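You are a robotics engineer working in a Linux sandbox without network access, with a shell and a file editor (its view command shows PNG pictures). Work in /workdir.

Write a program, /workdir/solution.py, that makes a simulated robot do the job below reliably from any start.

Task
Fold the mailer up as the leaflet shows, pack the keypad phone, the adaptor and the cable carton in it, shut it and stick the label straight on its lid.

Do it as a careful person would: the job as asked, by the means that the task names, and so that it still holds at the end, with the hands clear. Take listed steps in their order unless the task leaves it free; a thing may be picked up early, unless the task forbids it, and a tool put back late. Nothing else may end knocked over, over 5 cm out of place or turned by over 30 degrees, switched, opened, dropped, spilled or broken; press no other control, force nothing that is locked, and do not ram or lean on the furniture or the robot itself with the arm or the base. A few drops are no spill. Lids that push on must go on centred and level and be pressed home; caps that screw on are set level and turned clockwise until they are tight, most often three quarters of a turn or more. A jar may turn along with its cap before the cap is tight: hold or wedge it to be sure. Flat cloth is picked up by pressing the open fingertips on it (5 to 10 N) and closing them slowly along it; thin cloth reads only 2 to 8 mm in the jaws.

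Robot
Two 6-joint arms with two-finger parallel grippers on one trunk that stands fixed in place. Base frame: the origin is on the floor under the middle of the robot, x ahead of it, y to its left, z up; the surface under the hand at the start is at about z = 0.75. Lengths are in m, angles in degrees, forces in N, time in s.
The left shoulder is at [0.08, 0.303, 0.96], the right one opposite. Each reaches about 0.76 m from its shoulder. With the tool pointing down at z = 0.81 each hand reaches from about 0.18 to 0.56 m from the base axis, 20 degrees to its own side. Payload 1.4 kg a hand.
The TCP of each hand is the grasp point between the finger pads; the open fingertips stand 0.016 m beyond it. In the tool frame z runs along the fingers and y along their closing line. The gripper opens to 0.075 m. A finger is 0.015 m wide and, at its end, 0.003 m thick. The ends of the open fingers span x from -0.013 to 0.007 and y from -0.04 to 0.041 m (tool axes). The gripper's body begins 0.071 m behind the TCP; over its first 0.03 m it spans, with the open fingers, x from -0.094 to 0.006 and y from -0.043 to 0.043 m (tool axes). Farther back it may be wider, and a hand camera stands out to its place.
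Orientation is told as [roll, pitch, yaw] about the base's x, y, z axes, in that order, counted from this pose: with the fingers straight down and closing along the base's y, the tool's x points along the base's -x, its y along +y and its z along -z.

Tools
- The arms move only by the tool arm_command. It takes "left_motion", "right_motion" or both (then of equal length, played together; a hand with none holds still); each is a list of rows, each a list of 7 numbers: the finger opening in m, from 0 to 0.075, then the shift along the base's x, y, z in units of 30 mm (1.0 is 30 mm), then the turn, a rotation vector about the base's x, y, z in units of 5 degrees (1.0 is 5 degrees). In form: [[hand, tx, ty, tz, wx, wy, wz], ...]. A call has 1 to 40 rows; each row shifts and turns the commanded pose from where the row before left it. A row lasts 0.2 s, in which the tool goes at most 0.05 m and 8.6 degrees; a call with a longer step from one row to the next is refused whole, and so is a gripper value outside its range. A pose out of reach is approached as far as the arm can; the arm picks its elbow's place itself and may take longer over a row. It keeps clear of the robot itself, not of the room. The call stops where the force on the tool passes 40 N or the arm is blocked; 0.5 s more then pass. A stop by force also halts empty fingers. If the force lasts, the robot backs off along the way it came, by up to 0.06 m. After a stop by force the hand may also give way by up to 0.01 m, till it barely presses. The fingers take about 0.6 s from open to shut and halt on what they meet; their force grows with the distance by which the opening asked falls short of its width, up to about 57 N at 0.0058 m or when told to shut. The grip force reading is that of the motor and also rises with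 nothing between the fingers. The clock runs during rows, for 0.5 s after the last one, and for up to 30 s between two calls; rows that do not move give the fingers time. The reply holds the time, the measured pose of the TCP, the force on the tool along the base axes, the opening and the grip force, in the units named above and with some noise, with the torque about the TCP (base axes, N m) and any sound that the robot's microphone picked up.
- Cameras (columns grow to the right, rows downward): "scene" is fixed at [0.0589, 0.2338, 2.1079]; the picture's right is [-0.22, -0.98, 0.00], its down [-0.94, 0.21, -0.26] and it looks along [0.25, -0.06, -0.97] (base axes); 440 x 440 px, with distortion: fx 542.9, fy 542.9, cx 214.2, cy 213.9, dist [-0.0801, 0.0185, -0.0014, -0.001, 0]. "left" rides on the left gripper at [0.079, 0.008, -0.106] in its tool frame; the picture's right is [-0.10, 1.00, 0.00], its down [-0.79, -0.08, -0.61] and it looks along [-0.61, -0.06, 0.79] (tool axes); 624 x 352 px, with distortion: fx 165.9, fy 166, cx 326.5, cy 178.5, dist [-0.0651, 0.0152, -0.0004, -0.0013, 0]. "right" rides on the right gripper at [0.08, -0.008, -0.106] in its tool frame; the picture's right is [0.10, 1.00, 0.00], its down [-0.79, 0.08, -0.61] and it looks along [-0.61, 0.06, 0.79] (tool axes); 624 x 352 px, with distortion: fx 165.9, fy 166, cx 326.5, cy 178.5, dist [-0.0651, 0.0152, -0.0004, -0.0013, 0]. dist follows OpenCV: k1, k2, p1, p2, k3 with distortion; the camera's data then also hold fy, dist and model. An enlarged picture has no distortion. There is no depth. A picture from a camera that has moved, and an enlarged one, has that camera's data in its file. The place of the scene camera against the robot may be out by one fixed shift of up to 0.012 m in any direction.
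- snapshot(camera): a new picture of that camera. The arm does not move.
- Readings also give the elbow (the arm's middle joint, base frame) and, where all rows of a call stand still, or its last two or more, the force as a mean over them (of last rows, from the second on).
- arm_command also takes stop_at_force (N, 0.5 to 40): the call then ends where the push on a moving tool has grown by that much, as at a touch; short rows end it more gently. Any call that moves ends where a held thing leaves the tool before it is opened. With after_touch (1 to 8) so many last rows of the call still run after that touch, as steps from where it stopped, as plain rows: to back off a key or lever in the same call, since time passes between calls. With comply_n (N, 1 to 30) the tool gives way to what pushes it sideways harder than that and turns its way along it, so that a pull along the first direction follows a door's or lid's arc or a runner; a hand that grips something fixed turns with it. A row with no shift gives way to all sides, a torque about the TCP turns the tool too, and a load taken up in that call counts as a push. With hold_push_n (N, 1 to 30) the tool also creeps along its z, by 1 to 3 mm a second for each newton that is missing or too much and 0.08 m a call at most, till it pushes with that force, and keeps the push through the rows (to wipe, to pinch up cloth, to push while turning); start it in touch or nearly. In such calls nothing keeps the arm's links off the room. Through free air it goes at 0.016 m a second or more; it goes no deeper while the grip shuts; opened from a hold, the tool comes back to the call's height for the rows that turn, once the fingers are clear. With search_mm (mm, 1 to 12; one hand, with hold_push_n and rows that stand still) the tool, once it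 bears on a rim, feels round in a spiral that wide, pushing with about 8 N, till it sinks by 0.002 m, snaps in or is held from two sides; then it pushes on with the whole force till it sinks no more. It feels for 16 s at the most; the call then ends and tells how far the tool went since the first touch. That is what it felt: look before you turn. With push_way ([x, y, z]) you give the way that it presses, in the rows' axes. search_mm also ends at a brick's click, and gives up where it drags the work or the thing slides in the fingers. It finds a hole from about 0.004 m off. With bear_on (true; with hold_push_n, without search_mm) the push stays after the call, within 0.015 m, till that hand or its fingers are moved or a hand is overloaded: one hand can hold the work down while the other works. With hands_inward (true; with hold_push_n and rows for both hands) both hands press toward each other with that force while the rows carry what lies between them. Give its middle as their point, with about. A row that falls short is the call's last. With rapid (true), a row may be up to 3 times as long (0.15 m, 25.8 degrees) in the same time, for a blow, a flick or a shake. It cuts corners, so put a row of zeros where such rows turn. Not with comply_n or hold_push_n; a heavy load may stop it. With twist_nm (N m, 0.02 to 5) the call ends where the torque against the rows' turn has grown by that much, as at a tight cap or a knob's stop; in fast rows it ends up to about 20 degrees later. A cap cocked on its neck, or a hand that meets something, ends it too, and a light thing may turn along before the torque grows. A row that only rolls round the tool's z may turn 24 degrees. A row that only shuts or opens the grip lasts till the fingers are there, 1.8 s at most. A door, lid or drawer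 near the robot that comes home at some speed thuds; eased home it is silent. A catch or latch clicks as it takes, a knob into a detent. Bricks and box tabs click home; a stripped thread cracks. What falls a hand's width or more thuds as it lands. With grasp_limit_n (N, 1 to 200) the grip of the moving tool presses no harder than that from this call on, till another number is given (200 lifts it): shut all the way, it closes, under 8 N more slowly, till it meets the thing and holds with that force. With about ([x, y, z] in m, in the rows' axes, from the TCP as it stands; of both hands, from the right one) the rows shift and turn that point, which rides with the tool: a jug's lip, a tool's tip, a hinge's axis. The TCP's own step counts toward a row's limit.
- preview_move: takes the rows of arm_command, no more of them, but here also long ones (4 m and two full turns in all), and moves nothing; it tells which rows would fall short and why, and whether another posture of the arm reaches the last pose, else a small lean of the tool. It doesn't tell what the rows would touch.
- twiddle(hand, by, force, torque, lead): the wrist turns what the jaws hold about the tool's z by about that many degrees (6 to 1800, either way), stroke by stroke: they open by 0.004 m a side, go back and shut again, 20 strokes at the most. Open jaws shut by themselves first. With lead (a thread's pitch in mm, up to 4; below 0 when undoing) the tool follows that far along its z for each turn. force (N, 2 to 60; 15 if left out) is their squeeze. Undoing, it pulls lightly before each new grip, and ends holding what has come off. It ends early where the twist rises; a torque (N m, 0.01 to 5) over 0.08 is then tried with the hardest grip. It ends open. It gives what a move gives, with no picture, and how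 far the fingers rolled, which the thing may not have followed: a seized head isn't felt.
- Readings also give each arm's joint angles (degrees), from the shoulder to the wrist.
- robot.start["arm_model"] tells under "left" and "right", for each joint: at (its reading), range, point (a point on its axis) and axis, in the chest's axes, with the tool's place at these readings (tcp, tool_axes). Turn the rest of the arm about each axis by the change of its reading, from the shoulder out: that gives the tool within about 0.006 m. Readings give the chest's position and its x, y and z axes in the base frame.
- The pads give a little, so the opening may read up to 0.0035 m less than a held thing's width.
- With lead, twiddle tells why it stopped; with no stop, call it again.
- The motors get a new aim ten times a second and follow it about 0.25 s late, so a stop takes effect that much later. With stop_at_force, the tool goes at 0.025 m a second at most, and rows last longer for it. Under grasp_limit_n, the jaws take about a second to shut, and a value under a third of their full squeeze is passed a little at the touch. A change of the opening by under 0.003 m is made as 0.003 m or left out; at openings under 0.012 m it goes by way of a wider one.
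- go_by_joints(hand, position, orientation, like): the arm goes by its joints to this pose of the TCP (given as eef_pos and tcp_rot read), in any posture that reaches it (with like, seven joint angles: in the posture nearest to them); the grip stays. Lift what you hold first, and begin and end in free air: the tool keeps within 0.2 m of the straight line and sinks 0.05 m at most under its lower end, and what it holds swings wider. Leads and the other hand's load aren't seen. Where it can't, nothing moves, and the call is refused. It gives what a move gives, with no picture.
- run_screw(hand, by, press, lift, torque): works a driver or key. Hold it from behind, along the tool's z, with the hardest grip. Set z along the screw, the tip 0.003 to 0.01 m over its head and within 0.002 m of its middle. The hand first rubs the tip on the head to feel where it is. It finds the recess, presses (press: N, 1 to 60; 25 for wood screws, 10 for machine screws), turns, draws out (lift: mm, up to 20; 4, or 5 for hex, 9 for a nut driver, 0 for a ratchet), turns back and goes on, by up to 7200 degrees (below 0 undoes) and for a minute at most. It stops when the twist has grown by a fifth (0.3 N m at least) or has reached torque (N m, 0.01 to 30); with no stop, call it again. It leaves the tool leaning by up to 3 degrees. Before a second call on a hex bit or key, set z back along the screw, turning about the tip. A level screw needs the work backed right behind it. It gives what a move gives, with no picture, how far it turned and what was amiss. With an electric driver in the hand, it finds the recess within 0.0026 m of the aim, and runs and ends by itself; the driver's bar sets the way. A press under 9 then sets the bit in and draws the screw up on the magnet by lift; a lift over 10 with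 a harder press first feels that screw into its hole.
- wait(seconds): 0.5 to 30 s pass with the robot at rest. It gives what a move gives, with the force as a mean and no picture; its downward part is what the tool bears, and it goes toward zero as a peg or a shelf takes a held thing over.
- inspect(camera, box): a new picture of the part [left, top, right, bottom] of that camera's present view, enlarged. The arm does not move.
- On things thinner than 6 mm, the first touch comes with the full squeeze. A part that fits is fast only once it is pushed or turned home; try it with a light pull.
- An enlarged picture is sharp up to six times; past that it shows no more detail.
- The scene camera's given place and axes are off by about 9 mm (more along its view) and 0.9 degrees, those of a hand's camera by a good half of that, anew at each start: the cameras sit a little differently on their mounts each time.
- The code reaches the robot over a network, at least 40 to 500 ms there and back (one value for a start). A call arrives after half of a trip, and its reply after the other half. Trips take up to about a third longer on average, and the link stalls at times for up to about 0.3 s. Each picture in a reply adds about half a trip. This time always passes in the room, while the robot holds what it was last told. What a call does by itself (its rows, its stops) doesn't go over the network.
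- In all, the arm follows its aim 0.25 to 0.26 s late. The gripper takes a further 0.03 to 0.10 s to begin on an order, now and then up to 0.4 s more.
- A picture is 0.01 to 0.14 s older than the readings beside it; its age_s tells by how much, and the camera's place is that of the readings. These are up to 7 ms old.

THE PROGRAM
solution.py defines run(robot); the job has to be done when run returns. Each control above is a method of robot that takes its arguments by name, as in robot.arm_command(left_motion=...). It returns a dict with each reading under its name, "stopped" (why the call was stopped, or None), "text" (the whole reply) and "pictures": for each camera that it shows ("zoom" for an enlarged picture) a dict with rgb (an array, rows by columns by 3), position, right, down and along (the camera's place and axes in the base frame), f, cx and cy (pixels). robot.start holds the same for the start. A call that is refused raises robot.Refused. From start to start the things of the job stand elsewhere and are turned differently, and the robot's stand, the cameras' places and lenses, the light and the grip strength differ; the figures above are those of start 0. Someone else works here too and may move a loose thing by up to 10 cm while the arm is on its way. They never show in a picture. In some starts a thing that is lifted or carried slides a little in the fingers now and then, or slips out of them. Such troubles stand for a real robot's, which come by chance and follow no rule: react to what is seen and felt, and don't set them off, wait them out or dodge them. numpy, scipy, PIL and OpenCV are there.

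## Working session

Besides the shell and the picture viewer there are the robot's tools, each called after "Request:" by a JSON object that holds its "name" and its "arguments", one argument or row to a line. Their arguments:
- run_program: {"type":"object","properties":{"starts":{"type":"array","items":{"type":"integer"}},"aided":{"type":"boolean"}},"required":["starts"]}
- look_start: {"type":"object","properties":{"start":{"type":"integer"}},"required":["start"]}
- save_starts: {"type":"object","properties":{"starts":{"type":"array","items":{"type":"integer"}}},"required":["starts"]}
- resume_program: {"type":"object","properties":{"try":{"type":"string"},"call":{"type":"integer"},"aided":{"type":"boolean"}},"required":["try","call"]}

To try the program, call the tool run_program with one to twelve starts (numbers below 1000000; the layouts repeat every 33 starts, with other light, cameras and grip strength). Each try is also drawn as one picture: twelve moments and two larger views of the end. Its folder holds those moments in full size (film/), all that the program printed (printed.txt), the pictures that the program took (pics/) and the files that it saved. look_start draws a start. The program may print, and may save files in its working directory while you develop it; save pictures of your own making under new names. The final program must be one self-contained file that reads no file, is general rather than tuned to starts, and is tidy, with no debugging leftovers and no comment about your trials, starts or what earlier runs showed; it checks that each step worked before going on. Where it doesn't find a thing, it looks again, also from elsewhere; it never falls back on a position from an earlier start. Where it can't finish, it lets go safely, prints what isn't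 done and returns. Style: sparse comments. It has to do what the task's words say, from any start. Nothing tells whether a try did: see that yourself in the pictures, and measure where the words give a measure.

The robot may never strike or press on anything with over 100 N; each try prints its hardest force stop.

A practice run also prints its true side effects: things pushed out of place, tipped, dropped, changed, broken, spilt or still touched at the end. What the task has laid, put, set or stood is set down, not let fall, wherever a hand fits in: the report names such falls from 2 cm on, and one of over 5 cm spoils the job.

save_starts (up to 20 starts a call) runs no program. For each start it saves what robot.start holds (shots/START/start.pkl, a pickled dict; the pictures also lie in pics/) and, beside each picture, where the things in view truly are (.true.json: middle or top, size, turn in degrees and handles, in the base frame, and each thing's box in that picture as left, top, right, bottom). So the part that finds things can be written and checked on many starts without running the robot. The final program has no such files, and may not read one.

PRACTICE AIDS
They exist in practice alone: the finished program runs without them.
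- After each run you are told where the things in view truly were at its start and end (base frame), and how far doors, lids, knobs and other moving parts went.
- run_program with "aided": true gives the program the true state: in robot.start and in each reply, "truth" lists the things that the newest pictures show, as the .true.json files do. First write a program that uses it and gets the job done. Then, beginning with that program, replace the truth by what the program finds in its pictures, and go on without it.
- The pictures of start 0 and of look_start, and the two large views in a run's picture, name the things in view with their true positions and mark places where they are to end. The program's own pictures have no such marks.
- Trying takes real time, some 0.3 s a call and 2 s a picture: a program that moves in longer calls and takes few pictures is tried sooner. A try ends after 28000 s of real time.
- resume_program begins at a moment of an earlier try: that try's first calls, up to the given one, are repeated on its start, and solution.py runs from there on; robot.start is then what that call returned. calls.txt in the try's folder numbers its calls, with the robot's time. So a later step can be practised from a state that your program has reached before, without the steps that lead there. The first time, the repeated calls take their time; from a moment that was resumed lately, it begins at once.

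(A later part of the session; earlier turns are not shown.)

```bash
cd /workdir; sed -n 349,665p runs/091_start1/log.txt | cut -c1-190 | grep -v "travel\|\.previews" | head -270
```

```text
== ckpt fold_right_side call 348
349 release+2 R[0 -92 8] F[-2 -2 -1] w8 g52 m[9 2 2] 0 lbe=90 lfe=90 liw=99 low=90 lwt=81 rbe=90 rfe=90 riw=97 row=90 rwt=83
350 release+3 R[4 -91 11] F[1 1 0] w26 m[9 2 2] 0 lbe=90 lfe=90 liw=99 low=90 lwt=81 rbe=90 rfe=90 riw=96 row=90 rwt=83
351 let_go+3 R[-44 -93 106] F[2 1 -1] w26 m[9 2 2] 0 fw=89 lbe=90 lfe=90 liw=99 low=90 lwt=81 rfe=90 riw=96 row=90 rwt=83
353 carry+5 L[-4 -24 17] F[-1 3 0] w8 g51 m[ 0 -113 10] -5 t1 bw=89 fw=89 lbe=90 lfe=90 liw=99 llwg=2 low=90 lwt=81 riw=96
354 follow+5 L[-5 -24 14] F[-1 1 0] w8 g51 m[-1 -113 7] -5 t1 bw=89 fw=89 lbe=90 lfe=90 liw=99 llwg=2 low=90 lwt=81 riw=96
355 follow+5 L[-1 -26 17] F[0 2 -1] w8 g51 m[ 3 -115 9] -5 t1 bw=89 fw=89 lbe=90 lfe=90 liw=99 llwg=2 low=90 lwt=81 riw=96
356 carry+8 L[-10 -23 6] F[-1 0 17] w8 g51 m[-3 -113 1] -4 bw=89 fw=89 lbe=90 lfe=90 liw=99 llwg=2 low=90 lwt=81 riw=96
   .measure 0.33 (0.402 0.064 6) err [7 2 1] 0 t0 {'back': 89.0, 'lid': 0.6} [89.0, 0.7, 89.0]
   track [402.  64.] 5.6 {} True
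357 seen m[7 2 1] 0 bw=89 fw=89 lbe=90 lfe=90 liw=99 llwg=2 low=90 lwt=81 riw=96
   .carry True
358 release+2 L[-1 90 10] F[2 -1 -1] w8 g51 m[9 1 3] -1 t1 bw=89 fw=89 lbe=90 lfe=90 liw=99 llwg=2 low=90 lwt=81 riw=96
359 release+3 L[4 87 14] F[0 0 -1] w26 m[9 0 1] -1 bw=89 fw=89 lbe=90 lfe=90 liw=98 llwg=2 low=90 lwt=82 riw=96
360 let_go+3 L[-46 88 109] F[0 0 -1] w26 m[9 0 1] -1 bw=89 fw=89 lbe=90 lfe=90 liw=98 llwg=2 low=90 lwt=82
   .measure 0.28 (0.405 0.063 6) err [6 2 1] -1 t0 {'back': 89.0, 'lid': 0.6} [89.1, 0.6, 89.1]
   track [405.  63.] 5.6 {} True
362 seen m[6 2 1] -1 llwg=2
   .search keypad phone plain 0.89 (0.618 0.290 -14) [3 5 8] -1 t0
368 pick+5 L[234 203 73] F[-2 0 1] w71 m[6 2 1] -1 bw=89 lbe=90 lfe=90 liw=98 llwg=2 low=90 lwt=82
   .in_place True
370 follow+5 L[234 204 37] F[0 0 2] w71 m[6 2 1] -1 bw=89 lbe=90 lfe=90 liw=98 llwg=2 low=90 lwt=82
371 follow+5 L[233 205 34] F[-2 0 1] w71 m[6 2 1] -1 bw=89 lbe=90 lfe=90 liw=98 llwg=2 low=90 lwt=82
372 pick+11 L[233 205 5] F[0 -1 0] w71 m[6 2 1] -1 bw=89 lbe=90 lfe=90 liw=98 llwg=2 low=90 lwt=82
373 pick+14 L[234 205 6] F[-1 0 1] w47 g25 m[6 2 1] -1 bw=89 lbe=90 lfe=90 liw=98 llwg=2 low=90 lwt=82
374 pick+16 L[228 205 63] F[0 0 -2] w47 g24 m[6 2 1] -1 bw=89 lbe=90 lfe=90 liw=98 llwg=2 low=90 lwt=82
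   .pick True keypad phone (0, 33) w47
   .measure 0.27 (0.405 0.063 5) err [6 2 1] -0 t0 {'back': 89.0, 'lid': 0.6} [89.1, 0.6, 89.1]
   track [405.  63.] 5.3 {} True
376 seen m[6 2 1] -0 lbe=90 lfe=90 liw=98 llwg=2 low=90 lwt=82
377 lay_in+6 L[-12 0 93] F[-2 2 0] w47 g25 m[6 2 1] -0 bw=89 fw=89 lbe=90 lfe=90 liw=98 low=90 lwt=82 rwt=83
378 follow+5 L[-9 1 77] F[0 0 0] w47 g25 m[6 2 1] -0 bw=89 fw=89 lbe=90 lfe=90 liw=98 low=90 lwt=82 riw=96 rwt=83
379 follow+5 L[-7 -1 78] F[0 -1 -2] w47 g25 m[6 2 1] -0 bw=89 fw=89 lbe=90 lfe=90 liw=98 low=90 lwt=82 riw=96 rwt=83
380 set_down+4 L[6 -2 13] F[-1 0 5] w47 g25 m[5 2 1] -0 bw=89 fw=89 lbe=90 lfe=90 liw=98 low=90 lwt=82 rbe=90 riw=96 row=90
381 set_down+7 L[6 -3 14] F[1 -1 1] w56 m[2 2 1] 1 bw=89 fw=89 lbe=90 lfe=90 liw=98 low=90 lwt=82 rbe=90 riw=96 row=90
382 set_down+8 L[-10 -1 97] F[1 1 -1] w56 m[0 3 1] 1 bw=89 fw=89 lfe=90 liw=98 llwg=2 low=90 lwt=82 rwt=83
   .set_down True keypad phone [ 8 -3 11] 90 t0
383 lay_in+7 L[-11 218 95] F[-2 -1 0] w56 m[0 3 1] 1 lbe=90 lfe=90 liw=98 llwg=2 low=90 lwt=82
384 withdraw+1 L[-10 218 127] F[-1 1 -1] w56 m[0 3 1] 1 lbe=90 lfe=90 liw=98 llwg=2 low=90 lwt=82
   .pack keypad phone [ 8 -3 11] 90 t0
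   .measure 0.27 (0.399 0.063 7) err [6 3 1] -1 t0 {'back': 89.0, 'lid': -1.4} [89.0, -1.4, 88.9]
   track [399.  63.] 6.8 {} True
386 seen m[6 3 1] -1 llwg=2
   .search adaptor white 0.95 (0.270 0.342 256) [ 7  2 11] -1 t0
393 pick+5 L[-96 290 68] F[0 0 1] w62 m[6 3 1] -1 lbe=90 lfe=90 liw=98 llwg=2 low=90 lwt=82
   .in_place True
395 follow+5 L[-97 290 33] F[-1 0 0] w62 m[6 3 1] -1 lbe=90 lfe=90 liw=98 llwg=2 low=90 lwt=82
396 follow+5 L[-97 292 34] F[1 0 0] w62 m[6 3 1] -1 lbe=90 lfe=90 liw=98 llwg=2 low=90 lwt=82
397 follow+5 L[-94 293 36] F[0 -1 -1] w62 m[6 3 1] -1 lbe=90 lfe=90 liw=98 llwg=2 low=90 lwt=82
398 pick+11 L[-95 293 6] F[0 0 4] w62 m[6 3 1] -1 lbe=90 lfe=90 liw=98 llwg=2 low=90 lwt=82
399 pick+14 L[-95 293 6] F[-2 0 7] w37 g21 m[6 3 1] -1 lbe=90 lfe=90 liw=98 llwg=2 low=90 lwt=82
400 pick+16 L[-96 291 71] F[0 0 -2] w37 g20 m[6 3 1] -1 lbe=90 lfe=90 liw=98 llwg=2 low=90 lwt=82
   .pick True adaptor (180, 33) w37
   .measure 0.27 (0.399 0.063 6) err [6 3 1] -0 t0 {'back': 89.0, 'lid': -1.4} [89.0, -1.4, 88.9]
   track [399.  63.] 6.5 {} True
402 seen m[6 3 1] -0 fw=89 lbe=90 lfe=90 liw=98 llwg=2 low=90 lwt=82
403 lay_in+6 L[-2 -32 91] F[-3 3 -1] w37 g21 m[6 3 1] -0 bw=89 fw=89 rbe=90 rfe=90 riw=96 row=90 rwt=83
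404 follow+5 L[2 -33 79] F[1 0 1] w37 g20 m[6 3 1] -0 bw=89 fw=89 lwt=82 rbe=90 rfe=90 riw=96 row=90 rwt=83
405 follow+5 L[3 -32 79] F[-1 1 1] w37 g20 m[6 3 1] -0 bw=89 fw=89 lwt=82 rbe=90 rfe=90 riw=96 row=90 rwt=83
406 set_down+4 L[15 -33 26] F[0 0 2] w37 g20 m[6 3 1] -0 bw=89 fw=89 liw=98 rbe=90 rfe=90 riw=96 row=90 rwt=83
407 set_down+7 L[14 -33 26] F[0 0 0] w48 m[6 3 1] -0 bw=89 fw=89 liw=98 rbe=90 rfe=90 riw=96 row=90 rwt=83
408 set_down+8 L[0 -32 92] F[-1 0 -1] w48 m[6 3 1] -0 bw=89 fw=89 rbe=90 rfe=90 riw=96 row=90 rwt=83
   .set_down True adaptor [  5 -34  31] -180 t0
409 lay_in+7 L[1 218 94] F[1 0 0] w48 m[6 3 1] -0 fw=89 lbe=90 lfe=90 liw=98 llwg=2 low=90 lwt=82
410 withdraw+1 L[1 217 125] F[-1 0 -2] w48 m[6 3 1] -0 lbe=90 lfe=90 liw=98 llwg=2 low=90 lwt=82
   .pack adaptor [  5 -34  31] -180 t0
   .measure 0.27 (0.400 0.063 6) err [6 3 1] -0 t0 {'back': 89.0, 'lid': -1.4} [89.1, -1.4, 89.0]
   track [400.  63.] 6.5 {} True
412 seen m[6 3 1] -0 llwg=2
   .search cable carton green 0.95 (0.469 0.343 60) [5 0 9] 0 t0
418 pick+5 L[101 269 70] F[0 0 1] w66 m[6 3 1] -0 lbe=90 lfe=90 liw=98 llwg=2 low=90 lwt=82
   .in_place True
420 follow+5 L[100 269 34] F[1 0 1] w66 m[6 3 1] -0 lbe=90 lfe=90 liw=98 llwg=2 low=90 lwt=82
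421 follow+5 L[99 269 33] F[-2 0 1] w66 m[6 3 1] -0 lbe=90 lfe=90 liw=98 llwg=2 low=90 lwt=82
422 follow+5 L[101 271 35] F[-2 -1 0] w66 m[6 3 1] -0 lbe=90 lfe=90 liw=98 llwg=2 low=90 lwt=82
423 pick+11 L[102 272 7] F[1 0 1] w66 m[6 3 1] -0 lbe=90 lfe=90 liw=98 llwg=2 low=90 lwt=82
424 pick+14 L[99 270 5] F[0 0 1] w41 g19 m[6 3 1] -0 lbe=90 lfe=90 liw=98 llwg=2 low=90 lwt=82
425 pick+16 L[99 270 68] F[0 1 -1] w41 g24 m[6 3 1] -0 lbe=90 lfe=90 liw=98 llwg=2 low=90 lwt=82
   .pick True cable carton (0, 33) w41
   .measure 0.27 (0.399 0.062 6) err [6 3 1] -0 t0 {'back': 89.0, 'lid': -1.4} [89.1, -1.4, 89.0]
   track [399.  62.] 6.5 {} True
427 seen m[6 3 1] -0 fw=89 lbe=90 lfe=90 liw=98 llwg=2 low=90 lwt=82
428 lay_in+6 L[-11 31 91] F[-1 2 0] w41 g24 m[6 3 1] -0 bw=89 fw=89 lbe=90 lfe=90 liw=98 llwg=2 low=90 lwt=82
429 follow+5 L[-7 29 78] F[0 1 1] w41 g24 m[6 3 1] -0 bw=89 fw=89 lbe=90 lfe=90 liw=98 llwg=2 low=90 lwt=82 rwt=83
430 follow+5 L[-6 31 79] F[0 1 -1] w41 g24 m[6 3 1] -0 bw=89 fw=89 lbe=90 lfe=90 liw=98 llwg=2 low=90 lwt=82 rwt=83
431 set_down+4 L[5 29 25] F[0 -1 1] w41 g24 m[6 3 1] -0 bw=89 fw=89 lbe=90 lfe=90 liw=98 low=90 lwt=82 rfe=90 riw=96
432 set_down+7 L[5 29 25] F[1 -1 0] w51 m[6 3 1] -0 bw=89 fw=89 lbe=90 lfe=90 liw=98 low=90 lwt=82 rfe=90 riw=96
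433 set_down+8 L[-10 30 93] F[1 0 -2] w51 m[6 3 1] -0 bw=89 fw=89 lbe=90 lfe=90 liw=98 llwg=2 low=90 lwt=82
   .set_down True cable carton [ 3 29 29] -1 t0
434 lay_in+7 L[-9 217 94] F[2 -1 0] w51 m[6 3 1] -0 fw=89 lbe=90 lfe=90 liw=98 llwg=2 low=90 lwt=82
435 withdraw+1 L[-10 217 124] F[0 1 -3] w51 m[6 3 1] -0 lbe=90 lfe=90 liw=98 llwg=2 low=90 lwt=82
   .pack cable carton [ 3 29 29] -1 t0
   .measure 0.27 (0.399 0.063 7) err [6 3 1] -1 t0 {'back': 89.0, 'lid': -1.4} [89.1, -1.4, 89.1]
   track [399.  63.] 6.6 {} True
437 seen m[6 3 1] -1 llwg=2
#### pack_all call 437 t=723 real 1994
437 #### m[6 3 1] -1 llwg=2
== ckpt pack_all call 437
438 hold_fron+4 L[-54 44 131] F[-3 0 0] w26 m[6 3 1] -1 bw=89 fw=89 lbe=90 lfe=90 liw=98 llwg=2 low=90 lwt=82
439 follow+5 L[-54 44 76] F[1 0 1] w26 m[6 3 1] -1 bw=89 fw=89 lbe=90 lfe=90 liw=98 llwg=2 low=90 lwt=82 rfe=90
440 hold_fron+6 L[-56 44 44] F[0 0 0] w26 m[6 3 1] -1 bw=89 fw=89 lbe=90 lfe=90 liw=98 llwg=2 low=90 lwt=82 rfe=90
441 hold_fron+7 L[-54 43 44] F[0 1 2] w3 g51 m[5 2 1] 0 bw=89 fw=89 lbe=90 lfe=90 liw=98 llwg=2 low=90 lwt=82 rfe=90
442 hold_fron+8 L[-60 46 40] F[1 2 20] w3 g51 m[5 2 2] 0 bw=89 fw=89 lbe=90 lfe=90 liw=98 llwg=2 low=90 lwt=82 rfe=90
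   .measure 0.35 (0.398 0.062 7) err [6 2 2] -0 t0 {'back': 89.0, 'lid': -0.8} [89.2, -1.2, 89.1]
   track [398.  62.] 7.2 {} True
443 seen m[6 2 2] -0 bw=89 fw=89 lbe=90 lfe=90 liw=98 llwg=2 low=90 lwt=82 rfe=90
   .carry True
444 fold_tuck+2 R[58 -129 219] F[-3 1 1] w50 m[6 2 2] -0 bw=89 fw=89 lbe=90 lfe=90 liw=98 llwg=2 low=90 lwt=82
445 follow+5 R[59 -95 198] F[3 -1 -1] w50 m[6 2 2] -0 bw=89 fw=89 lbe=90 lfe=90 liw=98 llwg=2 low=90 lwt=82
446 fold_tuck+4 R[57 -58 201] F[-1 0 0] w22 m[6 2 2] -0 bw=89 fw=89 lbe=90 lfe=90 liw=98 low=90 lwt=82
447 follow+5 R[44 -58 197] F[-1 0 1] w23 g4 m[6 2 1] -0 bw=90 fw=89 lbe=90 lfe=90 liw=98 low=90 lwt=82 l=2 tf=11
  [448] STOP stopped in row 4 (right hand): the held thing left the tool; the commanded pose is now the measured one [0.4, -0.7, -0.9] [-0.6, 0.8, -1.3]
449 recover+7 L[-57 50 37] F[0 2 24] w3 g51 m[7 4 2] -0 t1 bw=90 fw=90 lbe=90 lfe=90 liw=98 low=90 lwt=82 l=5 tf=28
450 move+24 R[32 -60 187] F[-4 -2 0] w23 g4 m[7 4 2] -0 bw=90 fw=89 lbe=90 lfe=90 liw=98 low=90 lwt=82 l=3 tf=36
450 follow+5 R[32 -60 187] F[-4 -2 0] w23 g4 m[7 4 2] -0 bw=90 fw=89 lbe=90 lfe=90 liw=98 low=90 lwt=82 l=3 tf=36
451 follow+5 R[27 -60 178] F[2 -3 1] w23 g6 m[8 5 1] 1 fw=89 lbe=90 lfe=90 liw=98 low=90 lwt=82 l=4 rwt=83 tf=59
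452 follow+5 R[27 -61 167] F[2 -5 1] w23 g5 m[9 5 1] 2 fw=89 lbe=90 lfe=90 liw=98 low=90 lwt=82 l=3 rwt=83 tf=82
453 follow+5 R[29 -62 157] F[3 -7 2] w22 g4 m[10 5 1] 2 fw=90 lbe=90 lfe=90 liw=98 low=90 lwt=82 l=3 rwt=83 tf=103
454 follow+5 R[33 -63 150] F[-1 -5 2] w22 m[12 6 1] 3 fw=90 lbe=90 lfe=90 liw=98 low=90 lwt=82 l=4 rwt=83 tf=116
  [455] STOP stopped in row 3 (right hand): the held thing left the tool; the commanded pose is now the measured one [1.0, 1.0, 0.8] [-0.3, -0.7, -0.5]
456 recover+7 L[-55 50 37] F[0 0 23] w3 g51 m[13 7 2] 2 fw=89 lbe=90 lfe=90 liw=98 low=90 lwt=82 l=3 rwt=83 tf=108
457 move+24 R[27 -55 178] F[2 -1 0] w29 m[13 7 2] 2 fw=89 lbe=90 lfe=90 liw=98 low=90 lwt=82 l=2 rwt=83 tf=61
457 fold_tuck+7 R[27 -55 178] F[2 -1 0] w29 m[13 7 2] 2 fw=89 lbe=90 lfe=90 liw=98 low=90 lwt=82 l=2 rwt=83 tf=61
458 fold_tuck+8 R[28 -137 199] F[-5 2 0] w29 m[13 7 2] 2 bw=90 fw=89 lbe=90 lfe=90 liw=98 llwg=2 low=90 lwt=82 l=2
   .measure 0.38 (0.402 0.067 9) err [9 2 2] -0 t0 {'back': 89.0, 'lid': 2.0} [90.3, 1.5, 89.4]
   track [402.  67.] 9.1 {} True
460 seen m[9 2 2] -0 bw=90 fw=89 lbe=90 lfe=90 liw=98 llwg=2 low=90 lwt=82 l=2 rfe=90
   .carry True
461 fold_wing+2 R[78 -170 144] F[-5 0 0] w0 m[9 2 2] -0 bw=90 fw=89 lbe=90 lfe=90 liw=98 llwg=2 low=90 lwt=82 l=2
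462 fold_wing+3 R[87 -122 116] F[1 0 2] w0 m[9 2 2] -0 bw=90 fw=89 lbe=90 lfe=90 liw=98 low=90 lwt=82 rbe=90 rwt=83
463 follow+5 R[37 -119 112] F[4 -3 -1] w0 m[6 0 4] -2 t3 fw=91 lbe=90 lfe=90 liw=98 low=90 lwt=82 rbe=90 rlwg=18 row=90 rwt=83
464 follow+5 R[21 -115 116] F[3 -2 0] w0 m[5 0 4] -2 t3 fw=91 lbe=90 lfe=90 liw=98 low=90 lwt=82 rbe=90 rlwg=40 row=90 rwt=83
465 follow+5 R[12 -105 116] F[-2 -3 0] w0 m[5 0 4] -2 t2 fw=91 lbe=90 lfe=90 liw=98 low=90 lwt=82 riw=96 rlwg=64 row=90 rwt=83
466 follow+5 R[11 -85 113] F[3 -2 0] w0 m[5 0 2] -2 fw=89 lfe=90 liw=98 low=90 lwt=82 rbe=90 riw=96 rlwg=96 row=90 rwt=83
467 follow+5 R[24 -72 113] F[2 -3 -1] w0 m[5 0 2] -2 fw=89 lfe=90 liw=97 low=90 lwt=82 rbe=90 riw=96 rlwg=119 row=90 rwt=83
468 follow+5 R[35 -55 116] F[1 -1 -1] w0 m[5 0 2] -2 fw=89 lfe=90 liw=97 low=90 lwt=82 l=-4 rbe=90 rlwg=150 rwt=83 tf=60
469 follow+5 R[49 -52 118] F[-2 -1 2] w0 m[5 0 2] -2 fw=89 lbe=90 lfe=90 liw=97 low=90 lwt=82 l=-5 rlwg=170 rwt=83 tf=60
470 follow+5 R[60 -51 123] F[-3 -2 1] w0 m[5 -1 1] -2 fw=89 lbe=90 lfe=90 liw=97 low=90 lwt=82 l=-8 rlwg=172 rwt=83 tf=60
471 fold_wing+7 R[41 -143 114] F[-4 2 1] w0 m[5 -1 2] -2 fw=89 lbe=90 lfe=90 liw=97 low=90 lwt=82 rbe=90 rlwg=92 row=90 rwt=83
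473 release+2 L[-53 43 45] F[0 -1 -1] w3 g51 m[4 0 2] -2 bw=89 fw=89 lbe=90 lfe=90 liw=97 llwg=2 low=90 lwt=82 rfe=90
474 release+3 L[-58 45 43] F[2 0 -1] w26 m[4 0 1] -2 bw=89 fw=89 lbe=90 lfe=90 liw=97 llwg=2 low=90 lwt=82 rfe=90
475 let_go+3 L[-60 117 120] F[-1 -1 -2] w26 m[4 0 1] -2 bw=89 fw=89 lbe=90 lfe=90 liw=97 llwg=2 low=90 lwt=82 tf=60
477 hold_fron+4 R[-52 -45 129] F[-3 0 0] w26 m[4 0 1] -2 bw=89 fw=89 rbe=90 rfe=90 riw=96 rlwg=92 row=90 rwt=83 tf=60
478 follow+5 R[-52 -44 76] F[-1 -1 1] w26 m[4 0 1] -2 bw=89 fw=89 rbe=90 rfe=90 riw=96 rlwg=92 row=90 rwt=83 tf=60
479 follow+5 R[-56 -47 75] F[0 1 1] w26 m[4 0 1] -2 bw=89 fw=89 rbe=90 rfe=90 riw=96 rlwg=92 row=90 rwt=83 tf=60
480 follow+5 R[-55 -45 77] F[0 1 -1] w26 m[4 0 1] -2 bw=89 fw=89 rbe=90 rfe=90 riw=96 rlwg=92 row=90 rwt=83 tf=60
481 hold_fron+6 R[-54 -43 46] F[0 0 1] w26 m[4 0 1] -2 bw=89 fw=89 lfe=90 rbe=90 rfe=90 riw=96 rlwg=92 row=90 rwt=83
482 hold_fron+7 R[-54 -43 45] F[-1 -1 2] w3 g51 m[4 1 1] -0 bw=89 fw=90 lfe=90 rbe=90 rfe=90 riw=96 rlwg=92 row=90 rwt=83
483 hold_fron+8 R[-57 -46 40] F[-3 -1 21] w3 g51 m[4 1 1] -0 bw=89 fw=90 lfe=90 rbe=90 rfe=90 riw=96 rlwg=92 row=90 rwt=83
484 carry+5 R[-62 -48 50] F[2 0 -1] w3 g51 m[-2 -8 4] -4 t1 bw=89 fw=90 lfe=90 rbe=90 rfe=90 riw=96 rlwg=92 row=90 rwt=83
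485 follow+5 R[-63 -48 48] F[-1 -1 0] w3 g51 m[-2 -8 3] -4 t1 bw=89 fw=90 lfe=90 rbe=90 rfe=90 riw=96 rlwg=92 row=90 rwt=83
486 follow+5 R[-62 -48 49] F[0 0 -2] w3 g51 m[-1 -8 3] -4 t1 bw=89 fw=90 lfe=90 rbe=90 rfe=90 riw=96 rlwg=92 row=90 rwt=83
487 follow+5 R[-62 -48 50] F[0 -1 -3] w3 g50 m[-1 -8 4] -4 t1 bw=89 fw=90 lfe=90 rbe=90 rfe=90 riw=96 rlwg=92 row=90 rwt=83
488 follow+5 R[-61 -48 50] F[0 -1 -4] w3 g51 m[-1 -8 4] -4 t1 bw=89 fw=90 lfe=90 rbe=90 rfe=90 riw=96 rlwg=92 row=90 rwt=83
489 carry+8 R[-63 -50 42] F[-1 -2 19] w3 g51 m[-1 -7 1] -4 bw=89 fw=91 lfe=90 rbe=90 rfe=90 riw=96 rlwg=92 row=90 rwt=84
   .measure 0.26 (0.396 0.057 5) err [6 2 1] -0 t0 {'back': 89.0, 'lid': -0.8} [89.4, -1.1, 90.6]
   track [396.  57.] 5.2 {} True
490 seen m[6 2 1] -0 bw=89 fw=91 lfe=90 rbe=90 rfe=90 riw=96 rlwg=92 row=90 rwt=84
   .carry True
491 fold_wing+2 L[72 175 139] F[-1 0 1] w0 m[6 2 1] -0 bw=89 fw=91 llwg=2 rbe=90 rfe=90 riw=96 rlwg=92 row=90 rwt=84
492 fold_wing+3 L[82 127 109] F[0 1 1] w0 m[6 2 1] -0 fw=91 lbe=90 llwg=2 lwt=82 rbe=90 rfe=90 riw=96 rlwg=92 row=90 rwt=84
493 follow+5 L[28 122 107] F[4 1 -1] w0 m[6 2 2] -0 t1 fw=91 lbe=90 llwg=36 low=90 lwt=82 rbe=90 rfe=90 riw=96 row=90 rwt=84
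494 follow+5 L[32 121 111] F[0 1 -1] w0 m[6 2 2] -0 t1 fw=91 lbe=90 llwg=34 low=90 lwt=82 rbe=90 rfe=90 riw=96 row=90 rwt=84
495 follow+5 L[20 115 115] F[1 1 -1] w0 m[6 2 2] -0 t1 fw=91 liw=97 llwg=49 low=90 lwt=82 rbe=90 rfe=90 riw=96 row=90 rwt=84
496 follow+5 L[20 106 118] F[-1 1 1] w0 m[6 2 2] -0 t1 fw=91 liw=97 llwg=58 low=90 lwt=82 rbe=90 rfe=90 riw=96 row=90 rwt=84
497 follow+5 L[19 88 120] F[2 2 0] w0 m[6 2 2] -0 fw=91 liw=97 llwg=87 low=90 lwt=82 rbe=90 rfe=90 riw=96 row=90 rwt=84
498 follow+5 L[25 68 120] F[3 3 -1] w0 m[6 2 1] -0 fw=91 liw=97 llwg=118 lwt=82 l=-2 rbe=90 rfe=90 riw=96 row=90 rwt=84
499 follow+5 L[35 56 115] F[0 2 0] w0 m[6 2 1] -0 fw=91 lbe=90 liw=97 llwg=138 lwt=82 l=-4 rfe=90 riw=96 row=90 rwt=84
500 follow+5 L[48 49 118] F[-3 2 1] w0 m[6 2 1] -0 fw=91 llwg=160 lwt=82 l=-5 rbe=90 rfe=90 riw=96 row=90 rwt=84 tf=60
501 follow+5 L[60 49 122] F[-4 0 1] w0 m[6 2 1] -0 fw=91 llwg=172 lwt=82 l=-7 rbe=90 rfe=90 riw=96 row=90 rwt=84 tf=60
502 fold_wing+7 L[34 149 108] F[-2 -1 0] w0 m[6 2 1] -0 fw=91 lbe=90 llwg=89 low=90 lwt=82 rbe=90 rfe=90 riw=96 row=90 rwt=84
504 release+2 R[-52 -42 45] F[0 -1 -1] w3 g50 m[6 2 2] -0 bw=89 fw=91 lfe=90 rbe=90 rfe=90 riw=96 rlwg=92 row=90 rwt=84
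505 release+3 R[-47 -39 49] F[0 0 1] w26 m[6 2 1] -0 bw=89 fw=91 lfe=90 rbe=90 rfe=90 riw=96 rlwg=92 row=90 rwt=84
506 let_go+3 R[-49 -107 124] F[0 0 -2] w26 m[6 2 1] -0 bw=89 fw=91 rbe=90 rfe=90 riw=96 rlwg=92 row=90 rwt=84 tf=60
   .measure 0.27 (0.396 0.057 5) err [6 2 1] 0 t0 {'back': 89.0, 'lid': -1.4} [89.3, -1.2, 90.6]
   track [396.  57.] 4.8 {} True
508 seen m[6 2 1] 0 
   .see_folds tuck 65/60 right wing 95/92 left wing 85/89
#### fold_flaps call 508 t=848 real 2468
508 #### m[6 2 1] 0 
== ckpt fold_flaps call 508
509 shut_lid+4 L[41 16 229] F[-1 2 -2] w42 m[6 2 1] 0 bw=89 lbe=90 liw=97 llwg=89 low=90 lwt=82 rlwg=92 rwt=84 tf=60
510 follow+5 L[41 15 193] F[3 -3 2] w42 m[6 2 1] 0 bw=89 lbe=90 liw=97 llwg=89 low=90 lwt=82 rlwg=92 rwt=84 tf=68
511 follow+5 L[45 13 197] F[2 -2 0] w42 m[6 2 1] 0 bw=89 lbe=90 liw=97 llwg=89 low=90 lwt=82 rlwg=92 rwt=84 tf=62
512 follow+5 L[46 13 198] F[0 0 -1] w42 m[6 2 1] 0 bw=89 lbe=90 liw=97 llwg=89 low=90 lwt=82 rlwg=92 rwt=84 tf=61
513 follow+5 L[45 13 198] F[0 0 0] w42 m[6 2 1] 0 bw=89 lbe=90 liw=97 llwg=89 low=90 lwt=82 rlwg=92 rwt=84 tf=61
514 follow+5 L[32 13 182] F[2 -1 3] w42 m[6 2 1] 0 bw=90 fw=91 lbe=90 liw=97 llwg=89 lwt=82 l=3 rlwg=92 rwt=84 tf=79
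515 follow+5 L[19 12 166] F[4 -3 3] w42 m[6 2 1] 0 bw=91 fw=91 liw=97 llwg=89 low=90 lwt=82 l=8 rlwg=92 rwt=84 tf=93
516 follow+5 L[14 12 160] F[1 -1 7] w42 m[6 2 1] 0 bw=91 fw=91 liw=97 llwg=89 low=90 lwt=82 l=10 rlwg=92 rwt=84 tf=97
517 follow+5 L[1 11 129] F[2 -2 4] w42 m[6 2 1] 0 bw=91 fw=91 liw=97 llwg=89 low=90 lwt=82 l=25 rlwg=92 rwt=84 tf=117
518 follow+5 L[-7 10 114] F[1 0 5] w43 g3 m[6 2 1] 0 bw=91 fw=91 lfe=90 liw=97 llwg=89 lwt=82 l=36 rlwg=92 rwt=84 tf=120
519 follow+5 L[-19 10 97] F[0 -2 5] w43 g3 m[6 2 1] 0 bw=91 fw=91 lfe=90 liw=97 llwg=89 lwt=82 l=53 rlwg=92 rwt=84 tf=115
520 follow+5 L[-25 10 83] F[1 -2 4] w43 g3 m[6 2 1] 0 bw=91 fw=91 lfe=90 liw=97 llwg=89 low=90 lwt=82 l=65 rlwg=92 tf=112
521 follow+5 L[-27 10 75] F[0 -1 5] w42 m[6 2 1] 0 bw=91 fw=91 lfe=90 liw=97 llwg=89 low=90 lwt=82 l=71 rlwg=92 tf=112
522 press_lid+6 L[-34 11 73] F[1 0 4] w46 m[3 2 1] 1 bw=91 fw=87 lfe=90 liw=97 llwg=89 low=90 lwt=82 l=74 rlwg=92 tf=101
523 press_lid+6 L[-44 12 68] F[0 2 2] w56 m[-9 3 1] 2 bw=91 fw=89 lfe=90 liw=97 llwg=89 low=90 lwt=82 l=82 rlwg=92 tf=96
524 press_lid+6 L[-47 12 62] F[0 0 5] w56 m[-9 5 1] 2 bw=91 fw=89 lfe=90 liw=97 llwg=89 low=90 lwt=82 l=91 rlwg=92 tf=88
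525 press_lid+6 L[-46 11 61] F[0 -3 15] w56 m[-9 5 1] 2 bw=91 fw=89 lfe=90 liw=97 llwg=89 low=90 lwt=82 l=91 rlwg=92 tf=88
526 press_lid+7 L[-48 13 59] F[-1 -1 23] w56 m[-9 5 1] 2 bw=91 fw=89 lfe=90 liw=97 llwg=89 low=90 lwt=82 l=91 rlwg=92 tf=88
527 let_go+3 L[-47 15 147] F[0 0 -1] w56 m[-9 5 1] 2 bw=91 fw=89 lfe=90 liw=97 llwg=89 low=90 lwt=82 l=92 rwt=84 tf=88
   .measure 0.30 (0.380 0.058 7) err [7 3 1] 0 t0 {'back': 91.0, 'lid': 91.2} [91.1, 91.5, 89.3]
   track [380.  58.] 6.9 {} True
529 seen m[7 3 1] 0 
#### shut call 529 t=880 real 2551
529 #### m[7 3 1] 0 
== ckpt shut call 529
   .fit_label (0.467 -0.264 -7) 0.0750 1.00
   .find_label (0.467 -0.264 -7) [ 5  4 75] -0 t0
531 pinch_lab+3 R[-29 -360 142] F[0 -1 1] w30 m[7 3 1] 0 rbe=90 rfe=90 riw=96 rlwg=92 row=90 rwt=84
532 pinch_lab+4 R[-13 -364 118] F[-2 0 2] w30 m[7 3 1] 0 rbe=90 rfe=90 riw=96 rlwg=92 row=90 rwt=84
   .fit_label (0.466 -0.262 -7) 0.0784 0.97
534 follow+5 R[-11 -361 84] F[-1 1 2] w30 m[7 3 1] 0 rbe=90 rfe=90 riw=96 rlwg=92 row=90 rwt=84
535 follow+5 R[-11 -362 86] F[0 0 0] w30 m[7 3 1] 0 rbe=90 rfe=90 riw=96 rlwg=92 row=90 rwt=84
536 follow+5 R[22 -361 80] F[-2 0 1] w27 m[7 3 1] 0 rbe=90 rfe=90 riw=96 rlwg=92 row=90 rwt=84
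537 follow+5 R[21 -360 79] F[-1 -1 0] w27 m[7 3 1] 0 rbe=90 rfe=90 riw=96 rlwg=92 row=90 rwt=84
538 pinch_lab+12 R[21 -359 84] F[0 -1 1] w0 m[7 3 1] 0 rbe=90 rfe=90 riw=96 rlwg=92 row=90 rwt=84
   .pinch_label 0.07835432748536182 (0.466 -0.262 -7) [ 8  3 81] 0 t0 48.0 0.0
539 peel_labe+4 R[21 -359 85] F[0 -1 -2] w0 m[7 3 1] 0 rbe=90 rfe=90 riw=96 rlwg=92 row=90 rwt=84
540 peel_labe+4 R[28 -358 100] F[-1 -1 -2] w0 m[7 3 1] 0 rbe=90 rfe=90 riw=96 rlwg=92 row=90 rwt=84
541 peel_labe+4 R[31 -353 115] F[0 0 -2] w0 m[7 3 1] 0 rbe=90 rfe=90 riw=96 rlwg=92 row=90 rwt=84
542 peel_labe+4 R[34 -348 129] F[0 -1 -1] w0 m[7 3 1] 0 rbe=90 rfe=90 riw=96 rlwg=92 row=90 rwt=84
543 peel_labe+4 R[37 -343 143] F[0 0 -2] w0 m[7 3 1] 0 rbe=90 rfe=90 riw=96 rlwg=92 row=90 rwt=84
544 peel_labe+4 R[38 -338 157] F[0 0 0] w0 m[7 3 1] 0 rbe=90 rfe=90 riw=96 rlwg=92 row=90 rwt=84
545 peel_labe+4 R[28 -329 176] F[2 0 0] w0 m[7 3 1] 0 rbe=90 rfe=90 riw=96 rlwg=92 row=90 rwt=84
   .peel_label True [  2  35 159] 4 t38 48.4
546 lay_label+3 R[-18 -38 116] F[-1 0 2] w0 m[7 3 1] 0 bw=91 fw=89 l=92 rbe=90 rfe=90 riw=96 rlwg=92 row=90 rwt=84 tf=88
547 lay_label+5 R[-23 -40 77] F[1 0 -1] w0 m[7 3 1] 0 bw=91 fw=89 l=92 rbe=90 rfe=90 riw=96 rlwg=92 row=90 rwt=84 tf=88
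548 follow+5 R[-22 -39 78] F[-1 -1 3] w0 m[7 3 1] 0 bw=91 fw=89 l=91 rbe=90 rfe=90 riw=96 rlwg=92 row=90 rwt=84 tf=88
549 follow+5 R[-22 -38 77] F[0 -1 3] w0 m[7 3 1] 0 bw=91 fw=89 l=91 rbe=90 rfe=90 riw=96 rlwg=92 row=90 rwt=84 tf=88
550 follow+5 R[-22 -39 77] F[2 -1 4] w0 m[7 3 1] 0 bw=91 fw=89 l=91 rbe=90 rfe=90 riw=96 rlwg=92 row=90 rwt=84 tf=88
551 follow+5 R[-22 -39 78] F[0 1 2] w0 m[7 3 1] 0 bw=91 fw=89 l=91 rbe=90 rfe=90 riw=96 rlwg=92 row=90 rwt=84 tf=88
   .fit_label (0.378 0.053 4) 0.0665 0.69
   .see_label (array([-2., -4.,  0.]), '-2.6') [-3 -4 73] -3 t8
553 lay_label+13 R[-24 -38 78] F[-2 0 -1] w0 m[7 3 1] 1 bw=91 fw=89 l=91 rbe=90 rfe=90 riw=96 rlwg=92 row=90 rwt=84 tf=88
554 follow+5 R[-23 -36 78] F[-3 -1 4] w0 m[7 2 1] 1 bw=91 fw=89 l=91 rbe=90 rfe=90 riw=96 rlwg=92 row=90 rwt=84 tf=88
555 follow+5 R[-20 -37 78] F[-2 1 4] w0 m[8 3 1] 1 bw=91 fw=89 l=91 rbe=90 rfe=90 riw=96 rlwg=92 row=90 rwt=84 tf=88
556 follow+5 R[-19 -39 78] F[-1 0 4] w0 m[8 3 1] 1 bw=91 fw=89 l=91 rbe=90 rfe=90 riw=96 rlwg=92 row=90 rwt=84 tf=88
557 follow+5 R[-19 -39 77] F[-2 0 4] w0 m[8 3 1] 1 bw=91 fw=89 l=91 rbe=90 rfe=90 riw=96 rlwg=92 row=90 rwt=84 tf=88
   .fit_label (0.377 0.057 8) 0.0665 0.69
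   .see_label (array([-3., -1.,  0.]), '1.1') [-5 -1 73] 0 t8
559 press_lab+3 L[2 36 141] F[0 2 1] w0 m[8 3 1] 1 fw=89 lwt=82 l=91 rbe=90 rfe=90 riw=96 rlwg=92 row=90 rwt=84 tf=88
560 follow+5 L[2 34 70] F[0 1 1] w0 m[8 3 1] 1 fw=89 liw=97 llwg=89 lwt=82 l=91 rfe=90 riw=96 rlwg=92 rwt=84 tf=88
561 follow+5 L[3 34 71] F[-1 1 -1] w0 m[8 3 1] 1 fw=89 liw=97 llwg=89 lwt=82 l=91 rfe=90 riw=96 rlwg=92 rwt=84 tf=88
562 follow+5 L[5 33 75] F[0 -1 -1] w0 m[8 3 1] 1 fw=89 liw=97 llwg=89 lwt=82 l=91 rfe=90 riw=96 rlwg=92 rwt=84 tf=88
563 follow+5 L[6 33 75] F[0 -1 -2] w0 m[8 3 1] 1 fw=89 liw=97 llwg=89 lwt=82 l=91 rfe=90 riw=96 rlwg=92 rwt=84 tf=88
564 dab+3 L[4 34 69] F[-1 1 -2] w0 m[8 3 1] 1 fw=89 liw=97 llwg=89 lwt=82 l=92 rfe=90 riw=96 rlwg=92 rwt=84 tf=88
565 dab+3 L[-10 18 70] F[-1 0 -2] w0 m[8 3 1] 1 fw=89 llwg=89 lwt=82 l=92 rfe=90 riw=96 rlwg=92 row=90 rwt=84 tf=88
566 dab+3 L[7 -2 73] F[0 1 -1] w0 m[8 3 1] 1 bw=91 fw=89 lwt=82 l=92 rfe=90 riw=96 rlwg=92 row=90 rwt=84 tf=88
567 press_lab+7 L[-13 1 66] F[0 2 12] w0 m[8 3 1] 1 bw=91 fw=89 lwt=82 l=92 rfe=90 riw=96 rlwg=92 row=90 rwt=84 tf=88
568 press_lab+9 R[-14 -39 84] F[-1 1 0] w16 m[8 3 1] 1 bw=91 fw=89 lwt=82 l=92 rfe=90 riw=96 rlwg=92 row=90 rwt=84 tf=88
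569 press_lab+10 R[-45 -72 80] F[0 2 -2] w16 m[8 3 1] 1 bw=91 fw=89 lwt=82 l=92 rfe=90 riw=96 rlwg=92 row=90 rwt=84 tf=88
570 press_lab+11 R[-61 -102 122] F[3 2 -3] w16 m[8 3 1] 1 bw=91 fw=89 lfe=90 liw=97 llwg=89 lwt=82 l=92 rlwg=92 rwt=84 tf=88
572 press_lab+13 L[-9 -2 69] F[0 1 -1] w0 m[8 3 1] 1 bw=91 fw=89 lfe=90 liw=97 llwg=89 lwt=82 l=92 rlwg=92 rwt=84 tf=88
573 dab+3 L[-36 33 71] F[1 0 -2] w0 m[8 3 1] 1 bw=91 fw=89 lbe=90 lfe=90 liw=97 llwg=89 low=90 lwt=82 l=92 tf=88
574 dab+3 L[-26 33 69] F[-1 2 0] w0 m[8 3 1] 1 bw=91 fw=89 lbe=90 lfe=90 liw=97 llwg=89 low=90 lwt=82 l=92 tf=88
575 dab+3 L[-13 34 69] F[-1 1 -2] w0 m[8 3 1] 1 bw=91 fw=89 lbe=90 lfe=90 liw=97 llwg=89 low=90 lwt=82 l=92 tf=88
576 dab+3 L[2 35 72] F[1 -1 -1] w0 m[8 3 1] 1 bw=91 fw=89 lbe=90 lfe=90 liw=97 llwg=89 low=90 lwt=82 l=92 tf=88
577 dab+3 L[13 36 69] F[-1 0 -2] w0 m[8 3 1] 1 bw=91 fw=89 lbe=90 lfe=90 liw=97 llwg=89 low=90 lwt=82 l=92 tf=88
578 dab+3 L[14 18 71] F[1 1 -1] w0 m[8 3 1] 1 bw=91 fw=89 lbe=90 lfe=90 liw=97 llwg=89 low=90 lwt=82 l=92 tf=88
579 dab+3 L[4 17 71] F[-1 1 -1] w0 m[8 3 1] 1 bw=91 fw=89 lbe=90 lfe=90 liw=97 llwg=89 low=90 lwt=82 l=92 tf=88
580 dab+3 L[-10 18 69] F[-1 1 -2] w0 m[8 3 1] 1 bw=91 fw=89 lbe=90 lfe=90 liw=97 llwg=89 low=90 lwt=82 l=92 tf=88
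581 dab+3 L[-23 16 69] F[-1 0 -2] w0 m[8 3 1] 1 bw=91 fw=89 lbe=90 lfe=90 liw=97 llwg=89 low=90 lwt=82 l=92 tf=88
582 dab+3 L[-37 18 68] F[0 -1 -2] w0 m[8 3 1] 1 bw=91 fw=89 lbe=90 lfe=90 liw=97 llwg=89 low=90 lwt=82 l=92 tf=88
583 dab+3 L[-35 -2 69] F[-1 1 -1] w0 m[8 3 1] 1 bw=91 fw=89 lfe=90 liw=97 llwg=89 lwt=82 l=92 rlwg=92 rwt=84 tf=88
584 dab+3 L[-23 -3 69] F[0 0 -1] w0 m[8 3 1] 1 bw=91 fw=89 lfe=90 liw=97 llwg=89 lwt=82 l=92 rlwg=92 rwt=84 tf=88
585 dab+3 L[-9 -2 69] F[0 0 -2] w0 m[8 3 1] 1 bw=91 fw=89 liw=97 llwg=89 lwt=82 l=92 riw=96 rlwg=92 rwt=84 tf=88
586 dab+3 L[4 -3 71] F[0 0 -2] w0 m[8 3 1] 1 bw=91 fw=89 liw=97 llwg=89 lwt=82 l=92 riw=96 rlwg=92 rwt=84 tf=88
587 dab+3 L[17 -3 73] F[2 -1 -2] w0 m[8 3 1] 1 bw=91 fw=89 liw=97 llwg=89 lwt=82 l=92 riw=96 rlwg=92 rwt=84 tf=88
588 dab+3 L[19 -21 72] F[0 0 -1] w0 m[8 3 1] 1 bw=91 fw=89 l=92 rbe=90 rfe=90 riw=96 rlwg=92 row=90 rwt=84 tf=88
589 dab+3 L[7 -21 72] F[2 -2 -1] w0 m[8 3 1] 1 bw=91 fw=89 l=92 rbe=90 rfe=90 riw=96 rlwg=92 row=90 rwt=84 tf=88
```

```bash
cd /workdir; for s in 1 3 7 8 10 13 14 15 17 22; do echo "== $s"; grep -n "clamp_ear\|stand_back+6\|stand_fro" runs/091_start$s/log.txt | sed -e 's/ lbe=.*//' | cut -c1-110 | tail -9; done
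```

```text
== 1
216:238 stand_fro+1 R[-57 -41 31] F[-2 -1 12] w2 g51 m[5 3 1] 0 bw=77 fw=86
220:242 clamp_ear+7 L[11 92 19] F[-2 1 1] w3 g8 m[5 3 1] 0 bw=77 fw=86
222:244 clamp_ear+13 L[8 92 16] F[1 1 3] w3 g7 m[5 3 1] 0 bw=80 fw=86
224:246 clamp_ear+13 L[8 91 15] F[1 1 6] w3 g8 m[5 3 1] 0 bw=82 fw=86
226:248 clamp_ear+13 L[8 91 14] F[-1 1 7] w3 g7 m[5 3 1] 0 bw=82 fw=86
228:250 clamp_ear+13 L[8 90 13] F[0 1 6] w3 g8 m[5 3 1] 0 bw=83 fw=86
230:252 clamp_ear+13 L[8 89 12] F[-1 0 9] w3 g8 m[5 3 1] 0 bw=84 fw=86
232:254 clamp_ear+14 L[7 90 12] F[0 1 8] w2 g51 m[5 3 1] 0 bw=85 fw=86
233:255 clamp_ear+15 L[6 90 10] F[-1 1 18] w2 g50 m[5 3 1] 0 bw=85 fw=86
== 3
111:150 stand_fro+1 R[-60 -41 31] F[-2 1 12] w2 g53 m[4 7 1] 0 bw=74 fw=82 rbe=-3
157:189 stand_fro+1 R[-58 -42 31] F[-2 -3 14] w2 g53 m[5 5 1] 0 bw=78 fw=86
161:193 clamp_ear+7 L[13 92 20] F[-1 1 1] w3 g8 m[5 5 1] 0 bw=77 fw=86
163:195 clamp_ear+13 L[10 91 17] F[1 0 3] w3 g8 m[5 5 1] 0 bw=80 fw=86
165:197 clamp_ear+13 L[9 91 15] F[1 0 5] w3 g8 m[5 5 1] 0 bw=83 fw=86
167:199 clamp_ear+13 L[8 91 14] F[1 0 3] w3 g8 m[5 5 1] 0 bw=84 fw=86
169:201 clamp_ear+14 L[8 91 14] F[3 -1 6] w2 g53 m[5 5 1] 0 bw=84 fw=86
170:202 clamp_ear+15 L[7 92 12] F[0 -1 17] w2 g53 m[5 5 1] 0 bw=84 fw=86
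== 7
108:146 stand_fro+1 R[-60 -41 29] F[-2 0 12] w2 g56 m[13 6 1] 1 bw=73 fw=82 rbe=-4
152:183 stand_fro+1 R[-59 -43 29] F[-2 -3 12] w2 g56 m[11 3 1] 1 bw=76 fw=86
156:187 clamp_ear+7 L[14 93 20] F[-1 0 2] w3 g8 m[11 3 1] 1 bw=76 fw=86
158:189 clamp_ear+13 L[11 92 18] F[1 1 4] w3 g9 m[11 3 1] 1 bw=79 fw=86
160:191 clamp_ear+13 L[8 92 13] F[2 1 4] w3 g9 m[11 3 1] 1 bw=85 fw=86
162:193 clamp_ear+14 L[8 92 13] F[1 1 4] w2 g56 m[11 3 1] 1 bw=85 fw=86
163:194 clamp_ear+15 L[6 93 11] F[-2 -1 16] w2 g56 m[11 3 1] 1 bw=86 fw=86
== 8
154:185 stand_fro+1 R[-58 -39 33] F[-2 0 11] w2 g59 m[1 1 1] 1 bw=75 fw=82 rbe=-4
194:218 stand_fro+1 R[-58 -41 33] F[-3 -2 13] w2 g60 m[-2 -1 1] 0 bw=78 fw=86
198:222 clamp_ear+7 L[14 92 22] F[-2 1 3] w3 g9 m[-2 -1 1] 0 bw=78 fw=86
200:224 clamp_ear+13 L[10 92 17] F[1 0 3] w3 g9 m[-2 -1 1] 0 bw=83 fw=86
202:226 clamp_ear+13 L[8 92 14] F[0 1 5] w3 g9 m[-2 -1 1] 0 bw=87 fw=86
204:228 clamp_ear+14 L[8 92 14] F[1 0 7] w2 g59 m[-2 -1 1] 0 bw=87 fw=86
205:229 clamp_ear+15 L[6 93 12] F[-2 1 14] w2 g59 m[-2 -1 1] 0 bw=87 fw=86
== 10
368:370 stand_fro+1 R[-57 -40 32] F[-1 0 13] w2 g54 m[3 -1 1] 0 bw=76 fw=87 lfe=89 rbe=88 rfe=89
373:375 clamp_ear+7 L[14 92 20] F[-1 1 2] w3 g8 m[3 -1 1] 0 bw=76 fw=87
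375:377 clamp_ear+13 L[10 92 17] F[2 0 4] w3 g9 m[3 -1 1] 0 bw=80 fw=87
377:379 clamp_ear+13 L[9 92 15] F[0 1 4] w3 g8 m[3 -1 1] 0 bw=82 fw=87
379:381 clamp_ear+13 L[8 91 13] F[0 1 6] w3 g8 m[3 -1 1] 0 bw=84 fw=87
381:383 clamp_ear+13 L[8 91 13] F[1 1 7] w3 g9 m[3 -1 1] 0 bw=85 fw=87
383:385 clamp_ear+13 L[8 91 12] F[0 1 6] w3 g9 m[3 -1 1] 0 bw=85 fw=87
385:387 clamp_ear+14 L[8 91 12] F[2 0 7] w2 g54 m[3 -1 1] 0 bw=85 fw=87
386:388 clamp_ear+15 L[7 92 11] F[0 0 19] w2 g54 m[3 -1 1] 0 bw=85 fw=87
== 13
112:150 stand_fro+1 R[-55 -41 32] F[-2 -1 12] w2 g53 m[6 2 1] -0 bw=72 fw=82 rbe=-2
157:188 stand_fro+1 R[-56 -41 32] F[-4 -3 16] w2 g54 m[1 0 1] -0 bw=77 fw=86
161:192 clamp_ear+7 L[15 94 21] F[-1 0 1] w3 g8 m[1 0 1] -0 bw=77 fw=87
163:194 clamp_ear+13 L[11 92 18] F[1 0 3] w3 g9 m[1 0 1] -0 bw=80 fw=87
165:196 clamp_ear+13 L[10 91 16] F[1 0 4] w3 g8 m[1 0 1] -0 bw=83 fw=87
167:198 clamp_ear+13 L[9 91 15] F[1 1 3] w3 g9 m[1 0 1] -0 bw=85 fw=87
169:200 clamp_ear+14 L[9 91 14] F[1 0 6] w2 g53 m[1 0 1] -0 bw=85 fw=87
170:201 clamp_ear+15 L[6 91 12] F[1 0 14] w2 g53 m[1 0 1] -0 bw=86 fw=87
== 14
169:201 clamp_ear+7 L[13 92 20] F[0 0 3] w3 g7 m[-6 -1 1] 0 bw=76 fw=86
171:203 clamp_ear+13 L[11 91 18] F[2 0 3] w3 g8 m[-6 -1 1] 0 bw=79 fw=86
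173:205 clamp_ear+13 L[9 91 15] F[1 0 6] w3 g7 m[-6 -1 1] 0 bw=83 fw=86
175:207 clamp_ear+13 L[9 90 15] F[0 -1 10] w3 g8 m[-6 -1 1] 0 bw=83 fw=86
177:209 clamp_ear+13 L[9 89 14] F[1 1 6] w3 g8 m[-6 -1 1] 0 bw=84 fw=86
179:211 clamp_ear+13 L[9 89 14] F[0 1 6] w3 g8 m[-6 -1 1] 0 bw=84 fw=86
181:213 clamp_ear+13 L[9 89 13] F[1 2 6] w3 g8 m[-6 -1 1] 0 bw=85 fw=87
183:215 clamp_ear+14 L[9 90 13] F[0 2 9] w2 g52 m[-6 -1 1] 0 bw=85 fw=87
184:216 clamp_ear+15 L[7 90 11] F[-1 0 18] w2 g50 m[-6 -1 1] 0 bw=85 fw=87
== 15
117:156 stand_fro+1 R[-57 -41 32] F[-2 1 14] w2 g54 m[3 7 1] 0 bw=76 fw=82 rbe=-4
161:193 stand_fro+1 R[-55 -43 32] F[-2 -2 15] w2 g54 m[1 4 1] 1 bw=78 fw=86
165:197 clamp_ear+7 L[14 93 22] F[-1 1 3] w3 g9 m[1 4 1] 1 bw=78 fw=86
167:199 clamp_ear+13 L[10 92 17] F[2 0 2] w3 g9 m[1 4 1] 1 bw=83 fw=86
169:201 clamp_ear+13 L[9 93 16] F[0 0 3] w3 g9 m[1 4 1] 1 bw=85 fw=86
171:203 clamp_ear+14 L[9 92 16] F[1 0 4] w2 g54 m[1 4 1] 1 bw=85 fw=86
172:204 clamp_ear+15 L[7 93 14] F[-2 1 15] w2 g54 m[1 4 1] 1 bw=85 fw=86
== 17
185:218 stand_fro+1 R[-54 -38 33] F[-4 0 14] w2 g59 m[12 -4 1] -1 bw=74 fw=82 rbe=-3
225:251 stand_fro+1 R[-56 -41 34] F[-4 -4 14] w2 g59 m[7 -10 1] -1 bw=76 fw=86
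232:258 clamp_ear+7 L[9 95 14] F[0 0 0] w3 g8 m[7 -10 1] -1 bw=76 fw=86
234:260 clamp_ear+13 L[7 93 12] F[2 -1 2] w3 g8 m[7 -10 1] -1 bw=78 fw=87
236:262 clamp_ear+13 L[7 92 10] F[0 1 6] w3 g9 m[7 -10 1] -1 bw=79 fw=87
238:264 clamp_ear+13 L[6 91 9] F[-1 0 7] w3 g10 m[7 -10 1] -1 bw=80 fw=87
240:266 clamp_ear+13 L[5 91 6] F[0 1 10] w3 g5 m[7 -10 1] -1 bw=84 fw=87
242:268 clamp_ear+14 L[5 91 6] F[0 -1 11] w2 g59 m[7 -10 1] -1 bw=84 fw=87
243:269 clamp_ear+15 L[2 92 2] F[0 0 19] w2 g60 m[7 -10 1] -1 bw=84 fw=87
== 22
108:146 stand_fro+1 R[-60 -39 33] F[-3 0 12] w2 g56 m[11 -1 1] -0 bw=73 fw=83 rbe=-2
154:185 stand_fro+1 R[-58 -41 33] F[-2 -2 14] w2 g55 m[10 -3 1] -1 bw=77 fw=86
158:189 clamp_ear+7 L[16 94 21] F[-2 0 3] w3 g9 m[10 -3 1] -1 bw=77 fw=86
160:191 clamp_ear+13 L[10 93 16] F[-1 0 3] w3 g9 m[10 -3 1] -1 bw=82 fw=86
162:193 clamp_ear+13 L[10 93 15] F[1 1 4] w3 g9 m[10 -3 1] -1 bw=83 fw=86
164:195 clamp_ear+13 L[9 92 14] F[1 1 4] w3 g9 m[10 -3 1] -1 bw=85 fw=86
166:197 clamp_ear+14 L[9 92 14] F[1 2 4] w2 g56 m[10 -3 1] -1 bw=85 fw=86
167:198 clamp_ear+15 L[7 93 11] F[-1 -1 12] w2 g56 m[10 -3 1] -1 bw=85 fw=86
```

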